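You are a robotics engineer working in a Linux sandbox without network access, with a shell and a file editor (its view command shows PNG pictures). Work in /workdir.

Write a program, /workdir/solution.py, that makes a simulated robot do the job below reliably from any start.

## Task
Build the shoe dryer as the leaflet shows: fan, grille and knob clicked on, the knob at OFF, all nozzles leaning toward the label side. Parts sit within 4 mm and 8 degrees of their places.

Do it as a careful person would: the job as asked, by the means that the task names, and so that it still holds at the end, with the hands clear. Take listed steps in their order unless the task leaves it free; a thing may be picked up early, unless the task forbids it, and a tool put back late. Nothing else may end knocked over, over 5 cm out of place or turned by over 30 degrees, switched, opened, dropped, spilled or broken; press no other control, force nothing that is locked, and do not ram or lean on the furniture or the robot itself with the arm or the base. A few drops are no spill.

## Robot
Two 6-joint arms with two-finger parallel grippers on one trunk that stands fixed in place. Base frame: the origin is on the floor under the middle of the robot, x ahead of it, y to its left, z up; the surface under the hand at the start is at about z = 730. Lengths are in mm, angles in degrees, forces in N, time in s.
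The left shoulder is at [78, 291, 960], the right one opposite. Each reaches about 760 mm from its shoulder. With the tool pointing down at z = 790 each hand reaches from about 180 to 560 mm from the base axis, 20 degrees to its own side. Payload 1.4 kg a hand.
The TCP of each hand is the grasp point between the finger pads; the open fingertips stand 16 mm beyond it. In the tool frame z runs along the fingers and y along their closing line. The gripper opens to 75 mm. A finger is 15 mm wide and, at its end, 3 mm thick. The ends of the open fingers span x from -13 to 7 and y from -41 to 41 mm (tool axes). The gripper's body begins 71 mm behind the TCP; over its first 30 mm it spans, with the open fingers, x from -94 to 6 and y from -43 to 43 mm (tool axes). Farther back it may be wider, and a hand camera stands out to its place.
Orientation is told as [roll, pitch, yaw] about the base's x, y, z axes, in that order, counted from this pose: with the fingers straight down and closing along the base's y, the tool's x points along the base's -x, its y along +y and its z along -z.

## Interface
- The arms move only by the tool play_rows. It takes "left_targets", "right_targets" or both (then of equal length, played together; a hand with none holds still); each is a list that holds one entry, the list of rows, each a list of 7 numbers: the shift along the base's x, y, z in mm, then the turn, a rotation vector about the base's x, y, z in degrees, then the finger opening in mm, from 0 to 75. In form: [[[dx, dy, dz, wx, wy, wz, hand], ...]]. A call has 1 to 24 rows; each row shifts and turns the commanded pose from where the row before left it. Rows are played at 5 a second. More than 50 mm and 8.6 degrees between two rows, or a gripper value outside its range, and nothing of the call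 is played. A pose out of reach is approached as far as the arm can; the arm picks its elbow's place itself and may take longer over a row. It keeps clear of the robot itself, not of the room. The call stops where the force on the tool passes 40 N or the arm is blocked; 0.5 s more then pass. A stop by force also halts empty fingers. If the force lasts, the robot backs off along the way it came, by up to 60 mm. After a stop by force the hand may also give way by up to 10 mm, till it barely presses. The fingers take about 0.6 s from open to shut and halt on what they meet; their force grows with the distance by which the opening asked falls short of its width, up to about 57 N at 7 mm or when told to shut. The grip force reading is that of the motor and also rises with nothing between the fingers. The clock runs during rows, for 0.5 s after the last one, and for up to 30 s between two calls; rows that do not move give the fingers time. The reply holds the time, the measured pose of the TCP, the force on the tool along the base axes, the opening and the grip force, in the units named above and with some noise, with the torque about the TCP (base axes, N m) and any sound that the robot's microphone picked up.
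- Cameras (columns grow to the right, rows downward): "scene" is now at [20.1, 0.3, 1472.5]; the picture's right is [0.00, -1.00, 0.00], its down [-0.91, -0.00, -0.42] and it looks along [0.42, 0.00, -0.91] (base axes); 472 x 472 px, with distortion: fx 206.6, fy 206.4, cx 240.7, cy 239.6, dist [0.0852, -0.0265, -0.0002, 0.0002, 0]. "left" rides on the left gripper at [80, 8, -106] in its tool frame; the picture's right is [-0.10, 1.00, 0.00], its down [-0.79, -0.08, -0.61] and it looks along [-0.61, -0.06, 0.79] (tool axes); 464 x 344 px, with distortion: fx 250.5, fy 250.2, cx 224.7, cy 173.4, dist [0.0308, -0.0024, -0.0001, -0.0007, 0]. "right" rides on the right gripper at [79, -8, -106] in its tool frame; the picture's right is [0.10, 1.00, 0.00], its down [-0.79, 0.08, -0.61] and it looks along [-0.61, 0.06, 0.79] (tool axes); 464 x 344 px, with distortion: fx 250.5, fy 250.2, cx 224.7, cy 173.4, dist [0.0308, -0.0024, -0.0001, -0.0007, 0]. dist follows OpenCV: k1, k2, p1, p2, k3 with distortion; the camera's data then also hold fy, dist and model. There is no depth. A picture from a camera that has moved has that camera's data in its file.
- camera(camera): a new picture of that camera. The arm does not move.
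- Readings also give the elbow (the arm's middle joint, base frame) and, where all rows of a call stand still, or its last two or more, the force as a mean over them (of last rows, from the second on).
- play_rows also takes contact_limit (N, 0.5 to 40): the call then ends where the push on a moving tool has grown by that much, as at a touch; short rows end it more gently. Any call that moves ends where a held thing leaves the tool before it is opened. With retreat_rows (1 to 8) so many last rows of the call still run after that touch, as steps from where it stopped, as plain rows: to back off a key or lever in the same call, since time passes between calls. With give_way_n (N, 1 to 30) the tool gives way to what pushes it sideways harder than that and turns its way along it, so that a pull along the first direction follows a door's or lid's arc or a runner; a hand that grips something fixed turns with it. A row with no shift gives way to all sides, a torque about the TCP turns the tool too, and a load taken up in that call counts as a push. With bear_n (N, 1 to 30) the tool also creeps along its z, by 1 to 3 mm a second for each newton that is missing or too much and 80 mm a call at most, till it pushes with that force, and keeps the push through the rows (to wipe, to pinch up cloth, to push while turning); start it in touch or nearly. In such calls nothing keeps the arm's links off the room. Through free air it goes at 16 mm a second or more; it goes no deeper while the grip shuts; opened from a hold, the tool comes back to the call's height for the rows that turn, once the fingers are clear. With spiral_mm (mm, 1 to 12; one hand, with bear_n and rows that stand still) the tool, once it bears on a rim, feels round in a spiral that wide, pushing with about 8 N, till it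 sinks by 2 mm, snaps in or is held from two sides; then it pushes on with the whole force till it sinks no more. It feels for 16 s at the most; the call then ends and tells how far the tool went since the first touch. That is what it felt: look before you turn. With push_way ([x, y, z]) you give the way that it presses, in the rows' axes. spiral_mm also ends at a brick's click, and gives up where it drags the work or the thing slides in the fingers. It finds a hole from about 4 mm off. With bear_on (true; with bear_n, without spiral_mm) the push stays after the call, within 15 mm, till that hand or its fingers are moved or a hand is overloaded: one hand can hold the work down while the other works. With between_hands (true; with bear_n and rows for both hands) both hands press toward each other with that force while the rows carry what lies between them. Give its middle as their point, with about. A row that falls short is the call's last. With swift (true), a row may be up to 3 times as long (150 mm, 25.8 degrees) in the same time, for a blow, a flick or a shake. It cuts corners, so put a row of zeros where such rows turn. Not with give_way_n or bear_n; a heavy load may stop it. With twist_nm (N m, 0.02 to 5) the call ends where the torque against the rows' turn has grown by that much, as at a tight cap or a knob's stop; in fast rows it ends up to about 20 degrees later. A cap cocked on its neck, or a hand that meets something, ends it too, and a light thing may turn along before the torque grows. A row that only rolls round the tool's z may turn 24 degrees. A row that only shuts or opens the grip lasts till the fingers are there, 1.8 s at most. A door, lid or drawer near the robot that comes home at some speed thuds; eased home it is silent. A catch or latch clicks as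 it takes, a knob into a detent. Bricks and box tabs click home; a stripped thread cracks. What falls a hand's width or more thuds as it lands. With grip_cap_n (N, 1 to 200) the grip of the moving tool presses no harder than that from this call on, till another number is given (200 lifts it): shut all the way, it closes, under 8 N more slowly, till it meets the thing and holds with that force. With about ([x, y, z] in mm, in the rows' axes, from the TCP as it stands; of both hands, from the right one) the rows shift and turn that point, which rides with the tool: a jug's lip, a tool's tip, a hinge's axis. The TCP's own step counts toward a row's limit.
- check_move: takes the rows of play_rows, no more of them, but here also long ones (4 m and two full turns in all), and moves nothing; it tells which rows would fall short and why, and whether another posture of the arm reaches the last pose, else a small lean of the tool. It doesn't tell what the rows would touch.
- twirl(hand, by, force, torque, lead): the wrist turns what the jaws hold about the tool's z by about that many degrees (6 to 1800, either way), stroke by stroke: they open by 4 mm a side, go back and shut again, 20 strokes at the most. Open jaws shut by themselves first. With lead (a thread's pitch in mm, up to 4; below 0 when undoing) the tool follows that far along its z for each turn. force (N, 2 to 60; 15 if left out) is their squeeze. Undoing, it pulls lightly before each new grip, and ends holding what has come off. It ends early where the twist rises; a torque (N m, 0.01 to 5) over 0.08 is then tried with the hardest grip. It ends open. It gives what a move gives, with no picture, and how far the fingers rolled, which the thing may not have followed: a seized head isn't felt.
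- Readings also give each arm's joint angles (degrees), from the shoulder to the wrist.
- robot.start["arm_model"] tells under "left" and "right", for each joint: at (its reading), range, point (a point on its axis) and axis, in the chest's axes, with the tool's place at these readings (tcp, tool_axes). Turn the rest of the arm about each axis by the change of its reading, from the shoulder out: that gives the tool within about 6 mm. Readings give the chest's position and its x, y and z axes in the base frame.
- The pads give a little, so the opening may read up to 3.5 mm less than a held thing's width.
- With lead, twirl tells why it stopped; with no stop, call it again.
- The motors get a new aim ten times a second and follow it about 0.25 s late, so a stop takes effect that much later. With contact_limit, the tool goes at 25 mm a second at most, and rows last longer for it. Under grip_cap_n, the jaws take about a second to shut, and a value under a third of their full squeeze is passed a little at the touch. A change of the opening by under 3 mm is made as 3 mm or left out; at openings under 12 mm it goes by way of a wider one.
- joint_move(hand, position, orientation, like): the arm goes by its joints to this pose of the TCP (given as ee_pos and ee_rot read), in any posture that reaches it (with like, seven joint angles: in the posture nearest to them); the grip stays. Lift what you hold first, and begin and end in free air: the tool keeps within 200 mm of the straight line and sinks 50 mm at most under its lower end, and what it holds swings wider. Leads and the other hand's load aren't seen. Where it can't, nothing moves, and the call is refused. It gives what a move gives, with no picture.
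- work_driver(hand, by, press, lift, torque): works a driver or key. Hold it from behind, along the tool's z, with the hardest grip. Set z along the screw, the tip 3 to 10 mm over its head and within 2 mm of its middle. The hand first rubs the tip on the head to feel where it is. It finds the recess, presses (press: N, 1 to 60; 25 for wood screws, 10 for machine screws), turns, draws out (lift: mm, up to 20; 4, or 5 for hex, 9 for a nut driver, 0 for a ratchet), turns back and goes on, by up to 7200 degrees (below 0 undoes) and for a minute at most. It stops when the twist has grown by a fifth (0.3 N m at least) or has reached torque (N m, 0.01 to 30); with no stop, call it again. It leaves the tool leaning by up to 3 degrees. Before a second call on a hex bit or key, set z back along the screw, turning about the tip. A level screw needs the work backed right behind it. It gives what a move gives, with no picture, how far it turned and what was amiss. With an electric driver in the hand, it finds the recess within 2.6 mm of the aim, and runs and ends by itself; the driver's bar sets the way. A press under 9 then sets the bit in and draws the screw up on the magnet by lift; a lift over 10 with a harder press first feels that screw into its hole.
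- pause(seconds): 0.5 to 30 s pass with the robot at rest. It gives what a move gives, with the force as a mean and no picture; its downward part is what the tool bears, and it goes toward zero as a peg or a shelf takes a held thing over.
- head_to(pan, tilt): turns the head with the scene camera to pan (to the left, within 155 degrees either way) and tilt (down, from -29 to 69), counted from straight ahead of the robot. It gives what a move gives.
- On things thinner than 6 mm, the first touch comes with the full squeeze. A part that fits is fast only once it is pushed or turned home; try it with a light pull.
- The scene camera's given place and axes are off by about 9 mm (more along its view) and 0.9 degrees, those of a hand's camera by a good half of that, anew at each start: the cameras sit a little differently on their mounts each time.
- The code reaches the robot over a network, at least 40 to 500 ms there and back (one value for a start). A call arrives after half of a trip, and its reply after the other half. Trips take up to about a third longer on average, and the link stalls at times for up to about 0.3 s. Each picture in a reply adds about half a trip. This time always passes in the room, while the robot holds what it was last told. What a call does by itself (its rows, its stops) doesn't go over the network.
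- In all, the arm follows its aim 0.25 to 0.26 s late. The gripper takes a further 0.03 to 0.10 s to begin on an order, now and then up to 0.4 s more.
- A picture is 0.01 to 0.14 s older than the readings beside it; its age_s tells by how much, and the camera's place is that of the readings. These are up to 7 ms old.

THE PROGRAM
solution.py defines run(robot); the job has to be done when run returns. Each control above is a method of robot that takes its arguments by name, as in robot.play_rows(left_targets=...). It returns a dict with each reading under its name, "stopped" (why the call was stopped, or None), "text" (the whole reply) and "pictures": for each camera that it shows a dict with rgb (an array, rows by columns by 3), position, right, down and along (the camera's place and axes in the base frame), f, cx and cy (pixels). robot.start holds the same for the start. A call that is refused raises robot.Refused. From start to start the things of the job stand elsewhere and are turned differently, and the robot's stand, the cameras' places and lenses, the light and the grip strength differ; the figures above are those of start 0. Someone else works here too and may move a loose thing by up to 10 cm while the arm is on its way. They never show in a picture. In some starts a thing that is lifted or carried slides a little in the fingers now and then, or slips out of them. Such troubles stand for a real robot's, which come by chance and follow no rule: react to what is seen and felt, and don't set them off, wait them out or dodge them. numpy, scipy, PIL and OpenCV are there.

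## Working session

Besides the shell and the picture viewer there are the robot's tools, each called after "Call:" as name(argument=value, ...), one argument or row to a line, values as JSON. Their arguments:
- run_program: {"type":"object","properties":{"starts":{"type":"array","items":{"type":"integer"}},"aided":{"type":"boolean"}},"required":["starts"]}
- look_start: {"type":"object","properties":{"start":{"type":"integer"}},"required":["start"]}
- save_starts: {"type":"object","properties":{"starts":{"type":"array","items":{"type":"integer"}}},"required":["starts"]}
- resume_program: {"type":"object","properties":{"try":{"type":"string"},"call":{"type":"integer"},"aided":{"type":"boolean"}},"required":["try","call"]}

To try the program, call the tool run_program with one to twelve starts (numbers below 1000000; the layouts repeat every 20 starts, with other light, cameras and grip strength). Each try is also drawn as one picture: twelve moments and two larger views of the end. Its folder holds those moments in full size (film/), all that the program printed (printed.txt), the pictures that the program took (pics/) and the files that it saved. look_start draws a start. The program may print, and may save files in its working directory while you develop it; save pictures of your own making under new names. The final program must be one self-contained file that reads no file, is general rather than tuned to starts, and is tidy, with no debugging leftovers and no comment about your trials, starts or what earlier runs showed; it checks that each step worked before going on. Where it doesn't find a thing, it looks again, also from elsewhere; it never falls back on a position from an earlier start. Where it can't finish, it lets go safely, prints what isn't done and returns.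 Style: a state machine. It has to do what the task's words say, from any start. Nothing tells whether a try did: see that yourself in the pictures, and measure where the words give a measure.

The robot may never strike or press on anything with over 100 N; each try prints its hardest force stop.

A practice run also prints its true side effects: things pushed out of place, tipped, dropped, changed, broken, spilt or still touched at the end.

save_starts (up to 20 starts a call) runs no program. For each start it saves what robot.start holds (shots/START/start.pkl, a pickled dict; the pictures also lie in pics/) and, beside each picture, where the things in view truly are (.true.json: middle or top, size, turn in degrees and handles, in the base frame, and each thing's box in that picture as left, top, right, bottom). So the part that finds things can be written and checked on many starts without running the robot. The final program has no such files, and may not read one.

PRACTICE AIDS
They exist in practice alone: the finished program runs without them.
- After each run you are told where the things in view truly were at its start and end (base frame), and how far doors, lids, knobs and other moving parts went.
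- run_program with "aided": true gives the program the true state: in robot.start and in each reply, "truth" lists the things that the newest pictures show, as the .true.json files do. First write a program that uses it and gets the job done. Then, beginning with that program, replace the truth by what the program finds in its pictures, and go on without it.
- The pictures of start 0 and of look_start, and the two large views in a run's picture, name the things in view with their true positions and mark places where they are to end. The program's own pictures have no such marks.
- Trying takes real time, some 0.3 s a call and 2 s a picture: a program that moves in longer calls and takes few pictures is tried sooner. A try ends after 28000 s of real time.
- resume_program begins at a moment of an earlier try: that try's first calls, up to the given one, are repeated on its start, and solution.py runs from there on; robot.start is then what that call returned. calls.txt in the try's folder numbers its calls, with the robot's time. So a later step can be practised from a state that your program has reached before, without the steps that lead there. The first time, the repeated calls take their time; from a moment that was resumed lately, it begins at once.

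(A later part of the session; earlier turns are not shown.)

```bash
cd /workdir && wc -l src/*.py
```

```text
   180 src/a_geometry.py
   132 src/b_mesh.py
   124 src/c_fixtures.py
   258 src/d_vision.py
   221 src/e_rig.py
   247 src/f_parts.py
   136 src/g_world.py
   241 src/h_arm.py
   235 src/i_eyes.py
   186 src/i_find.py
   172 src/j_plan.py
   246 src/k_hands.py
   234 src/l_job.py
   135 src/z_dev.py
  2747 total
```

```bash
cd /workdir && cat src/f_parts.py
```

```text
# ---------------------------------------------------------------- the parts
# A part's frame lies in the middle of its underside, with z up as when it is fitted.

PICK_GAP = 18.0
NARROW_GAP = 10.0
RELEASE_GAP = 6.0
SPINS = pose(rz(np.arange(0, 360, 15)))


class Grips(collections.namedtuple("Grips", "tools widths gaps costs")):
    """Tool poses in a part's frame, each with the part's width, how much wider the fingers open, and a cost."""

    def only(self, which):
        return Grips(*(column[which] for column in self))

    def joined(self, *others):
        return Grips(*map(np.concatenate, zip(self, *others)))


def grip_family(centre, pad, width, headings, leans, cost=0.0):
    """Grips that put a point between the pads on a centre, as rows for Grips.

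    At heading 0 the fingers close along the part's y; the lean turns the tool about that line.
    """
    return [(pose(rz(turn) @ ry(-lean) @ TOOL_DOWN, centre) @ pose(p=-np.array(pad)), width, PICK_GAP, cost + (lean / 60) ** 2)
            for turn in headings for lean in leans]


def thinned(points, gap):
    """Indices of a subset of the points that leaves none farther than gap from it."""
    chosen, apart = [0], norm(points - points[0])
    while apart.max() > gap:
        chosen.append(apart.argmax())
        apart = np.minimum(apart, norm(points - points[chosen[-1]]))
    return np.array(chosen)


class Kind:
    """A sort of part: its looks, its solid shape, the poses that look alike, and how to grip it.

    Waists are oval sections, as y, z, the two half axes and the tilt, that can be gripped from any side.
    """

    def __init__(self, name, mesh, stacks, twins, waists, grips, squeeze=200, marked=False):
        self.name, self.colour, self.meshes, self.squeeze, self.waists = name, mesh.colour, [mesh], squeeze, np.array(waists)
        self.twins = self.alike = twins
        self.hulls = [Hull(np.vstack(rings)) for rings in stacks]
        self.verts = np.vstack([hull.verts for hull in self.hulls])
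        self.centre, self.radius, self.height = mesh.centre, mesh.radius, self.verts[:, 2].max()
        cells = box(*(np.arange(low - 9, high + 10, 2) for low, high in zip(self.verts.min(0), self.verts.max(0))))
        depth = self.distance(cells)
        self.mass_centre = cells[depth < 0].mean(0)
        skin, halo = cells[(depth < -1) & (depth > -3)], cells[(depth > 5) & (depth < 8)]
        self.skin, self.halo = skin[thinned(skin, self.radius / 6)], halo[thinned(halo, 2 + self.radius / 5)]
        self.corners = self.verts[thinned(self.verts, 2.5)]
        self.rests = self._rests()
        if marked:
            grips, self.twins = [(twin @ tool, *rest) for twin in twins for tool, *rest in grips], twins[:1]
        self.grips = self.usable(Grips(*map(np.array, zip(*grips))))

    def distance(self, points):
        return np.min([hull.distance(points) for hull in self.hulls], 0)

    def usable(self, grips):
        """The grips in which the part is clear of the open gripper, and touches only the pads of the closed one."""
        for share, margin in ((1, 1.5), (0, -2.5)):
            spheres = gripper_spheres(grips.widths + share * grips.gaps)
            gaps = [(self.distance(move(T, s[:, :3])) - s[:, 3]).min() for T, s in zip(grips.tools, spheres)]
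            grips = grips.only(np.array(gaps) > margin)
        return grips

    def grips_at(self, T):
        """The usual grips; for a lying part also those across its waists with level fingers."""
        if abs(T[2, 2]) > 0.85 or len(self.twins) >= len(SPINS):
            return self.grips
        turn = heading(T[2, :2])
        turns = [turn, turn + 180] if len(self.twins) == 1 else [turn]
        level = [grip for y, z, a, b, tilt in self.waists if tilt < 20
                 for grip in grip_family((0, y, z), (-1, 0, 8), 2 * norm(rz(turn)[:2, 1] * (a, b)), turns, range(-120, 121, 10), 2.0)]
        return self.grips.joined(self.usable(Grips(*map(np.array, zip(*level)))))

    def spare_grips(self, count=60000):
        """Grips across the waists from all ways, with the fingers barely open, down to a hold by their very tips."""
        rng = np.random.default_rng(0)
        y, z, a, b, tilt = rng.choice(self.waists, count).T
        ways, depths = unit(rng.normal(size=(count, 3))), rng.uniform(7, 16 + b / 4)
        closing = unit(np.cross(ways, UP)) * rng.choice([-1, 1], (count, 1))
        tools = pose(np.stack([np.cross(closing, ways), closing, ways], -1), -ways * depths[:, None])
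        return Grips(rng.choice(self.twins, count) @ pose(rx(tilt), np.c_[0 * y, y, z]) @ tools, 2 * norm(closing[:, :2] * np.c_[a, b]),
                     np.full(count, NARROW_GAP), 2.5 + 4 * ramp(depths, 11, 20) + tilt / 25)

    def _rests(self):
        """Poses in which the part stays put on level ground at z = 0, with its mass over the origin."""
        faces = ConvexHull(self.verts - self.mass_centre).equations
        downs = [-UP]
        for face in faces[np.argsort(-faces[:, 3])]:
            lowest = (faces[faces[:, :3] @ face[:3] > 0.94, 3] < face[3] + 0.01).all()
            if lowest and (self.twins[:, :3, :3] @ face[:3] @ np.transpose(downs)).max() < 0.85:
                downs.append(unit(face[:3] * (abs(face[:3]) > 0.09)))
        turns = np.array([turn_onto(down, -UP) for down in downs])
        rests = pose(turns, -turns @ self.mass_centre)
        return shifted(rests, -move(rests, self.verts)[..., 2].min(1)[:, None] * UP)

    def rests_like(self, up):
        """The rests; those of a round part rolled so that a given side of it is up.

        A round part that is far from upright gets one more: tipped so little that it falls flat.
        """
        if len(self.alike) < len(SPINS):
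            return self.rests
        tipped = pose(ry(40), (0, 0, -(self.verts @ ry(40)[2]).min()))
        rests = np.array([*self.rests, tipped] if up[2] < 0.6 else self.rests)
        return rests @ pose(rz(heading(rests[:, 2]) - heading(up)))

    def nearest_rest(self, T):
        """The pose near T in which the part would rest on level ground, and the angle to it."""
        downs = (self.rests[:, None] @ inv(self.alike))[..., 2, :3].reshape(-1, 3) @ T[:3, :3].T
        nearest = downs[downs[:, 2].argmax()]
        R = turn_onto(nearest, UP) @ T[:3, :3]
        return pose(R, move(T, self.centre) - R @ self.centre), angle_between(nearest, UP)

    def same(self, poses, T, shift, turn):
        """Which poses look like T, within a shift and a turn."""
        traces = np.einsum("...ij,nij->...n", poses[..., :3, :3], (T @ self.alike)[:, :3, :3]).max(-1)
        apart = norm(poses[..., :3, :3] @ self.centre + poses[..., :3, 3] - move(T, self.centre))
        return (apart < shift) & (traces > 1 + 2 * np.cos(np.radians(turn)))

    def nearest_twin(self, T, like):
        """Of the poses that count as T, the one turned most like another."""
        twins = T @ self.twins
        return twins[np.einsum("nij,ij->n", twins[:, :3, :3], like[:3, :3]).argmax()]

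    def spun_like(self, T, like, always=False):
        """A round part's pose, spun about its axis to be most like another; a marked part only on demand."""
        if len(self.alike if always else self.twins) < len(SPINS):
            return T
        R = T[:3, :3].T @ like[:3, :3]
        return T @ pose(rz(np.degrees(np.arctan2(R[1, 0] - R[0, 1], R[0, 0] + R[1, 1]))))


def with_flips(twins, height):
    return np.concatenate([twins, twins @ pose(rx(180), height * UP)])


def drum(radius, low, high):
    return [oval(radius, radius, z, count=24) for z in (low, high)]


def tube_kind(name, a, b, height):
    profile = [(2.35, 0), (1.8, 0), (0, 2.3), (0, height - 2.3), (1.8, height), (2.35, height), (2.35, 0)]
    mesh = Mesh("dark", loft([oval(a - inset, b - inset, z) for inset, z in profile]))
    waists = [(0, z, a, b, 0) for z in np.arange(height - 16, 38, -17)]
    grips = [grip for _, z, *_ in waists for turn, width, cost in ((0, 2 * b, 0), (90, 2 * a, 0.2))
             for grip in grip_family((0, 0, z), (-1, 0, 8), width, [turn], range(-90, 91, 10), cost)]
    return Kind(name, mesh, [[oval(a, b, 0), oval(a, b, height)]], with_flips(pose(rz([0, 180])), height), waists, grips)


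def nozzle_kind(name, spigot, sections):
    """Sections, from the shoulder to the mouth, are ovals given as y, z, the two half axes and the tilt."""
    rows = CubicSpline(np.arange(len(sections)), sections)(np.linspace(0, len(sections) - 1, 16))
    rings = [oval(spigot[0] - inset, spigot[1] - inset, z, count=28) for inset, z in ((1.85, 0), (0, 3.4), (0, SPIGOT))]
    rings += [oval(a, b, 0, count=28) @ rx(tilt).T + [0, y, z] for y, z, a, b, tilt in rows]
    grips = [grip for (y, z, a, _, _), cost in zip(rows[[2, 5, 7, 8]], (0, 0.2, 1.2, 3))
             for grip in grip_family((0, y, z), (-1, 0, 8), 2 * a, (90, 270), range(-120, 121, 10), cost)]
    y, z, _, b, _ = rows[2]
    grips += grip_family((0, y, z - 1), (0, 0, 9), 2 * b, (0, 180), range(-110, 111, 10), 1.0)
    stacks = [rings[0:3], rings[3:9], rings[8:13], rings[12:]]
    waists = np.c_[rows[:, :4], heading(np.gradient(rows[:, :2], axis=0)) - 90][2:11:2]
    return Kind(name, Mesh("orange", solid(rings)), stacks, np.eye(4)[None], waists, grips)


SPIGOT = 14.0
LEANS = range(-60, 71, 10)
FAN = Kind("fan", Mesh("dark", turned([(0, 0), (18.8, 0), (18.8, 2), (18, 2.1), (18, 15), (5.9, 15), (5.9, 28.9), (0, 28.9)]),
                       vague=(1, 17)),
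           [drum(18.8, 0, 15.5), drum(5.9, 15.5, 28.9)], SPINS, [(0, 24, 5.9, 5.9, 0), (0, 8, 18.8, 18.8, 0)],
           grip_family((0, 0, 25), (0.5, 0, 10.5), 11.8, [0], range(-60, 71, 5)))
FILTER = Kind("filter", Mesh("blue", turned([(0, 0), (21.4, 0), (22.4, 2.5), (22.4, 12.5), (21.4, 15), (0, 15)])),
              [drum(22.4, 0, 15)], with_flips(SPINS, 15), [(0, 9, 22.4, 22.4, 0)],
              grip_family((0, 0, 13.5), (0.5, 0, 11), 44.8, [0], LEANS), squeeze=8)
GRILLE = Kind("grille", Mesh("dark", turned([(0, 17), (26, 17), (26, 0), (28.6, 0), (28.6, 19), (0, 19)])),
              [drum(28.6, 0, 19)], SPINS, [(0, 11, 28.6, 28.6, 0)], grip_family((0, 0, 12), (0, 0, 9), 57, [0], LEANS))
KNOB = Kind("knob", Mesh("dark", turned([(0, 0), (13.3, 0), (13.3, 11), (12.9, 16.9), (0, 16.9)])),
            [drum(13.3, 0, 16.9)], SPINS, [(0, 10, 13.3, 13.3, 0)], grip_family((0, 0, 12), (0.5, 0, 10), 26.6, [0], LEANS), marked=True)
SHORT_TUBE = tube_kind("short tube", 17.0, 13.45, 75)
LONG_TUBE = tube_kind("long tube", 21.9, 16.9, 130)
SMALL_NOZZLE = nozzle_kind("small nozzle", (13.3, 9.85), [
    (0, SPIGOT, 17.0, 13.5, 0), (-0.25, 25.95, 17.08, 13.45, 12.3), (-4.17, 36.35, 16.64, 11.38, 16.1),
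    (-13.9, 46.73, 15.97, 9.23, 37.0), (-23.5, 54.2, 14.07, 6.63, 50.8), (-32.06, 59.92, 8.3, 2.79, 55.6)])
LARGE_NOZZLE = nozzle_kind("large nozzle", (18.3, 13.35), [
    (0, SPIGOT, 22.03, 17.03, 0), (-1.27, 30.7, 21.97, 16.27, 12.8), (-8.33, 43.96, 21.38, 13.58, 20.7),
    (-20.64, 56.49, 20.68, 11.18, 43.4), (-34.36, 67.32, 18.53, 8.48, 49.2), (-48.0, 76.91, 10.88, 3.43, 55.1)])
KINDS = (LONG_TUBE, SHORT_TUBE, GRILLE, FAN, KNOB, LARGE_NOZZLE, SMALL_NOZZLE, FILTER)


class Seat:
    """Where a part belongs, as a pose in the base's frame.

    From its depth over that pose the part is hemmed in. At each of the catches it meets a rim if it
    is off the line; below the height called inside it has found its way in.
    """

    def __init__(self, kind, place, height, depth, catches=None, under=None):
        self.kind, self.T, self.under = kind, pose(p=(*place, height)), under
        self.depth, self.catches = depth, catches or [depth]
        self.inside = max(self.catches[-1] / 2, self.catches[-1] - 5)
        self.clicks = kind in (FAN, KNOB, GRILLE)
        self.part, self.setbacks = None, 0


def leaflet_steps():
    """The seats, grouped into the leaflet's steps."""
    fan = Seat(FAN, WELL, 29.5, WELL_RIM - 29.5, [32.0, 13.5])
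    pad = Seat(FILTER, WELL, BASE_TOP, 4.8, under=fan)
    caps = [Seat(KNOB, KNOB_SHAFT, BASE_TOP, 10), Seat(GRILLE, WELL, BASE_TOP, 15.5, [4.8], pad)]
    short, long = ([Seat(kind, place, BASE_TOP - SOCKET_DEPTH, SOCKET_DEPTH) for place in places]
                   for kind, places in ((SHORT_TUBE, SMALL_SOCKETS), (LONG_TUBE, LARGE_SOCKETS)))
    small, large = ([Seat(kind, tube.T[:2, 3], tube.T[2, 3] + tube.kind.height - SPIGOT, SPIGOT, under=tube) for tube in tubes]
                    for kind, tubes in ((SMALL_NOZZLE, short), (LARGE_NOZZLE, long)))
    return [[fan], [pad], caps, long + short, small, large]


class Part:
    """One part; its pose T is None while it is held or lost. Once fitted, it has a pose in the base's frame."""

    def __init__(self, kind):
        self.kind, self.T, self.fitted, self.last_seen = kind, None, None, None

    @property
    def centre(self):
        return move(self.T, self.kind.centre)

    def lose(self):
        self.last_seen, self.T, self.fitted = self.centre, None, None


class Hold:
    """A part in a hand, with its pose T in the tool's frame."""

    def __init__(self, side, part, T, width, gap):
        self.side, self.part, self.T, self.width, self.gap = side, part, T, width, gap

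    def grip(self):
        return Grips(inv(self.T)[None], [self.width], [self.gap], [0])

    def spheres(self):
        return np.c_[move(self.T, self.part.kind.skin), np.full(len(self.part.kind.skin), 4.0)]
```

```bash
cd /workdir && cat src/k_hands.py src/l_job.py
```

```text
# ---------------------------------------------------------------- handling parts

# Where to aim in successive tries, in mm along the camera's view and across it.
SEARCH_PATTERN = [(0, 0), (1.7, 0), (-1.7, 0), (0, 1.6), (0, -1.6)]
# For the grille: the heading of its low side from the camera's view, and how far it is set off that way.
HOOKS = [(0, 1.8), (180, 1.8), (90, 1.8), (270, 1.8), (0, 2.8), (180, 2.8), (45, 1.0), (225, 1.0)]
HOOK_TILT = 6.5


class Hands:
    """Picks parts up, puts them down and fits them."""

    def __init__(self, world, arms, eyes):
        self.world, self.rig, self.arms, self.eyes = world, world.rig, arms, eyes

    def _sight(self, arm, part, *doubt):
        picture = self.eyes.shoot(arm.side)
        self.eyes.learn(picture)
        if not self.eyes.refit(picture, part, *doubt):
            part.lose()
            raise Setback(f"the {part.kind.name} is not where it was")
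        return picture

    def pick(self, part, leg):
        arm = self.arms[leg.side]
        part.T = leg.source
        arm.set_opening(leg.width + leg.gap, grip_cap_n=part.kind.squeeze)
        arm.travel(part.T @ leg.grip @ BACK_OFF)
        self.eyes.miss_parts(self._sight(arm, part, 3, 3, 1.2, 1.5, 1.5, 4))
        if part.T is None or any(other.T is None and other.last_seen is not None for other in self.world.parts):
            raise Setback("something has been moved")
        grip = part.kind.spun_like(part.T, leg.source, True) @ leg.grip
        try:
            arm.creep(grip @ pose(p=(0, 0, -34)), grip[:3, 2], within=1.5)
            arm.creep(grip @ pose(p=(0, 0, -1)), grip[:3, 2], stride=8, touch=4)
            self._sight(arm, part, 1.5, 1.5, 0.8, 1, 1, 1.5)
            print('    before', step_between(arm.tool, grip).round(1), file=LOG)  # DEV
            arm.set_opening(0, rows=6)
            print('    width', arm.width, round(leg.width, 1), step_between(arm.tool, grip).round(1), file=LOG)  # DEV
            if abs(arm.width + 1 - leg.width) > 4:
                part.lose()
                raise Setback(f"the fingers did not close on the {part.kind.name}")
        except Setback:
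            arm.set_opening(leg.width + leg.gap, rows=4)
            arm.creep(arm.tool @ BACK_OFF, -grip[:3, 2], stride=10, within=3)
            raise
        T = inv(arm.tool) @ part.T
        middle = move(inv(arm.tool) @ part.kind.spun_like(part.T, leg.source, True) @ leg.grip, (0, 0, 9))
        arm.held = Hold(arm.side, part, shifted(T, -middle * [0, 1, 0]), arm.width, leg.gap)
        rolls = abs(part.T[2, 2]) < 0.85 or leg.gap < PICK_GAP
        part.T = part.fitted = None
        arm.creep(shifted(arm.tool, LIFT * UP), UP, stride=7, within=3)
        self.check_hold(arm, 1.5, 0.4, 1.5, 2.5, 3, 2.5, spin=8.0 * rolls)

    def check_hold(self, arm, *doubt, spin=0.0):
        """Makes sure by feel and sight that the part is still in the hand; returns the picture."""
        hold = arm.held
        if arm.width < 0.5 * hold.width:
            self._lose(arm)
            raise Setback(f"the {hold.part.kind.name} has slipped out")
        picture = self.eyes.see_hold(arm, *doubt, spin=spin)
        if picture is None:
            self.abandon(arm)
            raise Setback(f"the {hold.part.kind.name} cannot be made out in the fingers")
        return picture

    def _lose(self, arm):
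        hold, arm.held = arm.held, None
        hold.part.last_seen = move(arm.tool @ hold.T, hold.part.kind.centre)
        hold.part.last_seen[2] = self.world.ground(hold.part.last_seen[None])[0] + 10
        arm.set_opening(hold.width + 1 + RELEASE_GAP, rows=4)

    def abandon(self, arm):
        """Lowers a part that is badly held onto a free spot of the board till it touches, and lets go."""
        hold, world = arm.held, self.world
        centre, tilted = move(hold.T, hold.part.kind.centre), pose(arm.tool[:3, :3])
        spots = free_spots(world, world.solids(), 20) + (hold.part.kind.radius + LIFT) * UP
        tools = (pose(p=spots)[:, None] @ SPINS @ tilted @ pose(p=-centre)).reshape(-1, 4, 4)
        room = np.minimum(*(self.rig.reach(arm.side, shifted(tools, -drop * UP))[1] for drop in (0, hold.part.kind.radius + LIFT)))
        tools = tools[room > 3]
        gaps = world.clearance(arm.side, shifted(tools, -LIFT * UP), arm.width, world.solids(["board"]), hold.spheres())
        for tool in tools[np.argsort(-gaps)][:8]:
            with contextlib.suppress(NoWay):
                arm.travel(tool)
                break
        arm.creep(shifted(arm.tool, -220 * UP), touch=220, within=3)
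        self._lose(arm)
        arm.creep(shifted(arm.tool @ BACK_OFF, LIFT * UP), UP, within=3)

    def _within_reach(self, arm, goal):
        """Refuses a tool pose that the arm cannot take freely with its present grip."""
        gap = self.world.clearance(arm.side, goal[None], arm.width + RELEASE_GAP, self.world.solids())[0]
        if self.rig.reach(arm.side, goal)[1] < 0.5 or gap < -2.5:
            raise Setback("the part has shifted too far in the fingers")

    def release(self, arm, gap=RELEASE_GAP):
        """Lets go and backs off; the part is then taken to lie where it was held."""
        hold, tool = arm.held, arm.tool
        hold.part.T, arm.held = tool @ hold.T, None
        arm.set_opening(hold.width + 1 + gap, rows=4)
        arm.creep(tool @ BACK_OFF, -tool[:3, 2], within=3)
        return hold.part

    def put_down(self, arm, target):
        hold = arm.held
        arm.travel(shifted(target, LIFT * UP) @ inv(hold.T))
        self.eyes.learn(self.check_hold(arm, 0.8, 0.3, 0.8, 1, 2, 1), more=[self._held_screen(arm)])
        goal, point = hold.part.kind.spun_like(target, arm.tool @ hold.T) @ inv(hold.T), move(hold.T, hold.part.kind.centre)
        self._within_reach(arm, goal)
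        arm.creep(shifted(goal, 9 * UP), point=point, within=1.5)
        plunge = Plunge(arm, goal, point)
        plunge.steer(6)
        plunge.sink(4)
        if hold.part.kind.colour == "orange" and target[2, 2] > 0.99:
            self._settle(arm, plunge)
        else:
            plunge.push(1.5)
        part = self.release(arm, hold.gap)
        part.T = self.world.grounded(part.kind, part.kind.nearest_rest(part.T)[0])
        self._sight(arm, part, 3, 3, 1.5, 4, 4, 4)

    @staticmethod
    def _settle(arm, plunge):
        """Lets a top-heavy part come to stand flat, by sliding loosened fingers a little way down it."""
        plunge.push(3)
        touch = plunge.height
        arm.set_opening(0, rows=4, grip_cap_n=1.5)
        print('      loosened', arm.width, arm.reply[arm.side + '_finger_force'], plunge.offset.round(1), file=LOG)  # DEV
        plunge.order(touch - 3, -3 * UP)
        plunge.push(1)
        arm.held.T = inv(arm.tool) @ shifted(arm.tool @ arm.held.T, (touch - plunge.height) * UP)

    def _held_screen(self, arm):
        return arm.held.part.kind.meshes[0], inv(self.rig.mount[arm.side]) @ arm.held.T

    def _seen_goal(self, arm, seat, twin, picture):
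        """The tool's pose at which the held part is home, as one picture of its hand shows the seat."""
        base, screen, back = self.rig.place("base"), self._held_screen(arm), inv(picture.T)
        views = [(picture, back, [screen, *self.eyes.screens(picture, ["base", "board"])], 0.01)]
        fit = Fit(views, FIXTURES["base"].meshes, base, spread_in_room(base, seat.T[:3, 3], 2, 2, 2, 0.7, 0.7, 0.7))
        print('    seen', fit.count, round(fit.quality, 2), step_between(base @ seat.T, fit.T @ seat.T).round(1), file=LOG)  # DEV
        base = fit.T if fit.quality > 0.45 and fit.count > 30 else base
        home, items = base @ seat.T @ twin, []
        if seat.kind.colour == "orange":
            tube, mouth = seat.under.part, move(home, SPIGOT * UP)
            upright, views = base @ tube.fitted, [(picture, back, [screen, *self.eyes.screens(picture, [tube])], 0.01)]
            fit = Fit(views, tube.kind.meshes, upright, spread_in_room(upright, tube.kind.centre, 1.2, 1.2, 0.6, 1, 1, 1))
            print('    tube', fit.count, round(fit.quality, 2), (move(fit.T @ inv(upright), mouth) - mouth).round(1), file=LOG)  # DEV
            items = [(tube.kind.meshes, back @ fit.T)]  # DEV
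            if fit.quality > 0.4:
                home = shifted(home, move(fit.T @ inv(upright), mouth) - mouth)
        show(picture, [(seat.kind.meshes, screen[1]), (FIXTURES["base"].meshes, back @ base), *items], 'hover')  # DEV
        return seat.kind.spun_like(home, arm.tool @ arm.held.T) @ inv(arm.held.T)

    def _hover(self, arm, seat, twin):
        """Brings the held part over its seat, seeing both anew on the way; returns the tool's pose at which it is home."""
        for _ in range(4):
            picture, point = self.check_hold(arm, 0.7, 0.3, 0.7, 1, 2, 1), arm.held.T[:3, 3]
            screen = self._held_screen(arm)
            if self.eyes.learn(picture, ["base"], [screen])["base"] is False:
                self.rig.loosen("base", 6)
                if self.eyes.learn(picture, ["base"], [screen])["base"] is False:
                    raise Setback("the base is not where it was")
            print('    base', getattr(picture, 'notes', None), file=LOG)  # DEV
            goal = self._seen_goal(arm, seat, twin, picture)
            self._within_reach(arm, goal)
            offset = move(arm.tool, point) - move(goal, point)
            if norm(offset * LEVEL) < 7 and norm(step_between(goal, arm.tool)[3:]) < 4:
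                break
            arm.creep(shifted(goal, max(offset[2] - 4, seat.depth + 10) * UP), point=point, within=2)
        return goal

    def _approach(self, arm, seat, twin, goal, entry, over):
        """Lowers the part, set to an entry pose beside its goal, till it touches. Some way over each catch, pictures correct its line."""
        point, first = arm.held.T[:3, 3], seat.catches[0] + over
        arm.creep(shifted(entry, max(first + 4, seat.depth + 7) * UP), point=point, stride=8, within=1.2)
        plunge, aside = Plunge(arm, entry, point), move(entry, point) - move(goal, point)
        for catch in seat.catches:
            for _ in range(5):
                plunge.steer(catch + over)
                seen = self._seen_goal(arm, seat, twin, self.eyes.shoot(arm.side))
                plunge.shift_goal(move(seen, point) + aside - move(plunge.goal, point))
                print('    servo', plunge.offset.round(1), file=LOG)  # DEV
                if norm(plunge.offset * LEVEL) < 0.7:
                    break
        plunge.sink(seat.catches[-1] + over - 1.5)
        return plunge

    def _enter(self, arm, seat, twin, goal, aside):
        """Lowers the part straight into its seat."""
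        plunge = self._approach(arm, seat, twin, goal, shifted(goal, aside), 4.5)
        plunge.push(3)
        plunge.push(5)
        for sideways in (1.0, 1.4):
            if plunge.height > seat.inside and not plunge.clicked:
                plunge.stir(sideways)
                plunge.push(5)
        return plunge

    def _hook(self, arm, seat, twin, goal, way, offset):
        """Tilts a cap, hooks its low side over the rim, draws it against the rim and levels it."""
        middle = move(goal, arm.held.T[:3, 3])
        tilted = pose(rotm(np.cross(UP, way) * HOOK_TILT), middle + offset * way) @ pose(p=-middle) @ goal
        plunge = self._approach(arm, seat, twin, goal, tilted, 7)
        goal = shifted(goal, (plunge.goal - tilted)[:3, 3])
        plunge.goal = shifted(plunge.goal, -offset * way)
        plunge.push(2, -3 * way)
        plunge.push(3, -4 * way)
        plunge.goal = shifted(goal, plunge.offset * LEVEL - plunge.trim)
        plunge.push(3, -2.5 * way)
        plunge.push(5)
        return plunge

    @staticmethod
    def _press_home(seat, plunge):
        """Pushes on a part that has found its way in; tells whether it is home."""
        height = plunge.height
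        if height > seat.inside and not plunge.clicked:
            return False
        for load in range(9, 34, 4) if seat.clicks else () if seat.kind is FILTER else (8, 11, 14, 18):
            if plunge.clicked or plunge.push(load) or plunge.arm.force[2] > 33:
                break
            height = plunge.height + 0.14 * (load - 5)
            if not seat.clicks and height < 1.5 and load > 10:
                break
        return plunge.clicked if seat.clicks else height < 3

    def insert(self, arm, seat, target):
        """Fits the held part into its seat and lets go of it."""
        twin = inv(self.rig.place("base") @ seat.T) @ target
        arm.travel(shifted(target, (seat.depth + LIFT) * UP) @ inv(arm.held.T))
        for first, second in HOOKS if seat.kind is GRILLE else SEARCH_PATTERN:
            goal = self._hover(arm, seat, twin)
            view = rz(heading(goal[:3, :3] @ (arm.held.T - self.rig.mount[arm.side])[:3, 3]))
            if seat.kind is GRILLE:
                plunge = self._hook(arm, seat, twin, goal, view @ rz(first)[:, 0], second)
            else:
                plunge = self._enter(arm, seat, twin, goal, view @ (first, second, 0))
            home = self._press_home(seat, plunge)
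            print('   try', (first, second), home, plunge.offset.round(1), plunge.load)  # DEV
            plunge.ease()
            self.rig.loosen("base", 0.7)
            if home or not plunge.rise(seat.depth + 8):
                return self.release(arm)
        arm.creep(shifted(arm.tool, 15 * UP), UP, within=3)
        raise Setback(f"the {seat.kind.name} does not go in")
# ---------------------------------------------------------------- the state machine

State = enum.Enum("State", "CALIBRATE FIND CHOOSE PICK CARRY PUT_DOWN INSERT CHECK RECOVER INSPECT FINISH DONE")


class Job:
    """Each state is a method of the same name that returns the next state; a setback leads to RECOVER."""

    SETBACKS_PER_SEAT = 9
    SETBACKS_IN_ALL = 40
    SETBACKS_IN_ALL = int(open('/workdir/dev/setbacks.txt').read())  # DEV

    def __init__(self, robot):
        self.rng = np.random.default_rng(0)
        self.rig = Rig(robot.start)
        self.world = World(self.rig)
        self.arms = {side: Arm(robot, self.world, side, self.rng) for side in SIDE}
        self.eyes = Eyes(robot, self.world, self.arms, self.rng)
        self.hands = Hands(self.world, self.arms, self.eyes)
        self.refused = robot.Refused
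        self.steps = leaflet_steps()
        self.seats = [seat for step in self.steps for seat in step]
        self.world.parts = [Part(kind) for kind in KINDS for seat in self.seats if seat.kind is kind]
        self.state, self.setbacks, self.calibrated, self.searches = State.CALIBRATE, 0, False, 0
        self.seat = self.part = self.leg = None
        self.pictures, self.shunned = [], []

    def run(self):
        while self.state is not State.DONE:
            note(self)  # DEV
            try:
                self.state = getattr(self, self.state.name.lower())()
            except (Setback, self.refused) as setback:
                print(f"{self.state.name}: {setback}")
                self.setbacks += 1
                over = self.setbacks > self.SETBACKS_IN_ALL or self.state is State.FINISH
                self.state = State.DONE if self.state is State.FINISH else State.FINISH if over else State.RECOVER
        for seat in self.seats:
            if seat.part is None:
                print(f"Not done: a {seat.kind.name} is not fitted.")

    @property
    def busy_arm(self):
        return next((arm for arm in self.arms.values() if arm.held), None)

    def lost_parts(self):
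        return [part for part in self.world.parts if part.T is None and not (self.busy_arm and self.busy_arm.held.part is part)]

    def park(self):
        for arm in self.arms.values():
            arm.park()

    def overview(self):
        """With both arms out of the way, sees whether the base and the loose parts are where they were."""
        self.park()
        picture = self.eyes.shoot("scene")
        if self.eyes.learn(picture)["base"] is False:
            print('  base lost', picture.notes)  # DEV
            self.eyes.find_base(picture)
        self.eyes.miss_parts(picture)
        return picture

    def calibrate(self):
        self.park()
        picture, found = self.eyes.find_fixtures()
        if not (found["base"] and found["board"]):
            self.eyes.robot.head_to(pan=float(self.rng.uniform(-15, 15)), tilt=float(self.rng.uniform(55, 68)))
            raise Setback("the base and the board are not seen")
        self.pictures = []
        for side, arm in self.arms.items():
            arm.set_opening(FULL_OPENING)
            pictures = self.eyes.survey(side)
            arm.park()
            if len(pictures) < 4:
                raise Setback(f"the {side} camera is not calibrated")
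            self.pictures += pictures
        self.eyes.review([*self.pictures, picture])
        self.calibrated = True
        return State.FIND

    def find(self):
        """Looks from near at everything that could be a lost part; the hands keep high meanwhile."""
        self.world.unknown_below = self.rig.level + 150
        self.searches += 1
        rough = Search(self.eyes, [*self.pictures, self.overview()])
        for arm in self.arms.values():
            arm.set_opening(FULL_OPENING)
        lost = self.lost_parts()
        targets = [part.last_seen for part in lost if part.last_seen is not None]
        for colour in Search.COLOURS:
            count = sum(part.kind.colour == colour for part in lost)
            targets += list(rough.spots(colour, 55, count + min(count, 2)))
        if self.searches > 1:
            targets += list(self.rng.permutation(move(self.rig.place("board"), box((-400, -220, 220, 400), (-90, 80, 220), [20])))[:6])
        print('  targets', np.round(targets).astype(int).tolist(), file=LOG)  # DEV
        self.pictures = self.eyes.scan(np.reshape(targets, (-1, 3)))
        search = Search(self.eyes, [*self.pictures, self.overview()])
        dump(self, search.pictures)  # DEV
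        for part in self.lost_parts():
            search.locate(part)
            part.last_seen = None
            if part.kind is KNOB and part.T is not None:
                self.eyes.orient_knob(part, self.pictures)
        self.pictures = []
        if self.lost_parts() and self.searches < 3:
            return State.FIND
        self.world.unknown_below, self.searches = 0, 0
        return State.CHOOSE

    def choose(self):
        """Chooses the next seat of the leaflet's present step, a part for it, and a grip."""
        self.leg = None
        self.overview()
        seats = next(([seat for seat in step if seat.part is None] for step in self.steps if not all(seat.part for seat in step)), [])
        if any(part.last_seen is not None for part in self.lost_parts()):
            raise Setback("a part is no longer where it was")
        if not seats:
            return State.INSPECT
        base, options = self.rig.place("base"), []
        for seat in seats:
            loose = [part for part in self.world.parts if part.kind is seat.kind and part.T is not None and part.fitted is None]
            alike = [other for other in seats if other.kind is seat.kind]
            loose.sort(key=lambda part: part.centre[1])
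            alike.sort(key=lambda other: (base @ other.T)[1, 3])
            crossed = [len(loose) > 1 and rank != alike.index(seat) for rank in range(len(loose))]
            options += [(seat.setbacks // 3 + cross - (base @ seat.T)[0, 3] / 1000, seat, part) for part, cross in zip(loose, crossed)]
        for _, seat, part in sorted(options, key=lambda option: option[0]):
            if seat.setbacks < self.SETBACKS_PER_SEAT:
                self.leg = next_leg(self.world, part, base @ seat.T, seat.depth, None, self.shunned)
                print('  ', seat.kind.name, CHAINS)  # DEV
                if self.leg:
                    self.seat, self.part = seat, part
                    return State.PICK
        if self.lost_parts() and self.setbacks < self.SETBACKS_IN_ALL:
            self.setbacks += 12
            return State.FIND
        return State.FINISH

    def pick(self):
        self.hands.pick(self.part, self.leg)
        return State.CARRY

    def carry(self):
        """Decides, for the grip as it really is, whether the part goes home or is first put down."""
        arm, seat = self.busy_arm, self.seat
        leg = next_leg(self.world, self.part, self.rig.place("base") @ seat.T, seat.depth, arm.held, self.shunned)
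        print('   carry', CHAINS, file=LOG)  # DEV
        if leg is None or seat.setbacks >= self.SETBACKS_PER_SEAT:
            return State.FINISH
        self.leg = leg
        return State.INSERT if self.leg.final else State.PUT_DOWN

    def put_down(self):
        self.seat.setbacks += 1
        self.hands.put_down(self.busy_arm, self.leg.target)
        return State.CHOOSE

    def insert(self):
        self.hands.insert(self.busy_arm, self.seat, self.leg.target)
        return State.CHECK

    def check(self):
        """Sees whether the part has stayed in its seat."""
        part, seat = self.part, self.seat
        picture = self.eyes.shoot(self.leg.side)
        self.eyes.learn(picture, ["base"])
        there = self.eyes.refit(picture, part, 1, 1, 2, 2, 2, 2)
        if not there and seat.kind is not FAN:
            part.lose()
            raise Setback(f"the {part.kind.name} has not stayed in its seat")
        if not self.accept(seat, part):
            raise Setback(f"the {part.kind.name} does not sit right")
        self.shunned = []
        return State.CHOOSE

    def accept(self, seat, part):
        """Counts a part as fitted if its pose is near enough to its seat."""
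        seen = inv(self.rig.place("base")) @ part.T
        ideal = part.kind.spun_like(part.kind.nearest_twin(seat.T, seen), seen)
        shift = norm((move(seen, part.kind.centre) - move(ideal, part.kind.centre)) * (1, 1, 0.75))
        turn = norm(step_between(ideal, seen)[3:])
        print('   seated', part.kind.name, (move(seen, part.kind.centre) - move(ideal, part.kind.centre)).round(1), step_between(ideal, seen)[3:].round(1))  # DEV
        seat.part, part.fitted = (part, ideal) if shift < 3.8 and turn < 6 else (None, None)
        self.world.carry_fitted()
        return seat.part is not None

    def recover(self):
        if not self.calibrated:
            return State.CALIBRATE
        if self.leg:
            self.seat.setbacks += 1
            self.shunned.append((self.leg.side, (self.leg.target if self.busy_arm else self.leg.source) @ self.leg.grip))
        if self.busy_arm:
            self.hands.check_hold(self.busy_arm, 2, 0.4, 2, 2, 6, 2)
            return State.CARRY
        self.leg = None
        if any(part.last_seen is not None for part in self.lost_parts()):
            return State.FIND
        return State.CHOOSE

    def inspect(self):
        """Looks the dryer over from both sides; a part that is seen to be out of its seat is fitted again."""
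        middle = move(self.rig.place("base"), (0, 0, 120))
        shown = [seat for seat in self.seats if seat.kind not in (FAN, FILTER)]
        faults = collections.Counter()
        for side, arm in self.arms.items():
            arm.set_opening(FULL_OPENING)
            if arm.go_view(middle, (280, 420), lambda postures, _: norm(postures - arm.joints), (30, 60), ["base", *self.world.parts]):
                picture = self.eyes.shoot(side)
                self.eyes.learn(picture, ["base"])
                for seat in shown:
                    seen, share = coverage(picture, seat.kind, seat.part.T, self.eyes.screens(picture, [seat.part]))
                    print('    inspect', seat.kind.name, round(seen, 2), round(share, 2), file=LOG)  # DEV
                    faults[seat] += (seen > 0.5) * (1 if share < 0.5 else -1)
            arm.park()
        for seat in shown:
            if faults[seat] > 0:
                seat.part.lose()
                seat.part = None
        if not all(seat.part for seat in shown):
            raise Setback("a part has left its seat")
        return State.FINISH

    def finish(self):
        if self.busy_arm:
            self.hands.abandon(self.busy_arm)
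        self.park()
        return State.DONE


def run(robot):
    robot = Counted(robot)  # DEV
    if resumed(robot): return  # DEV
    Job(robot).run()
```

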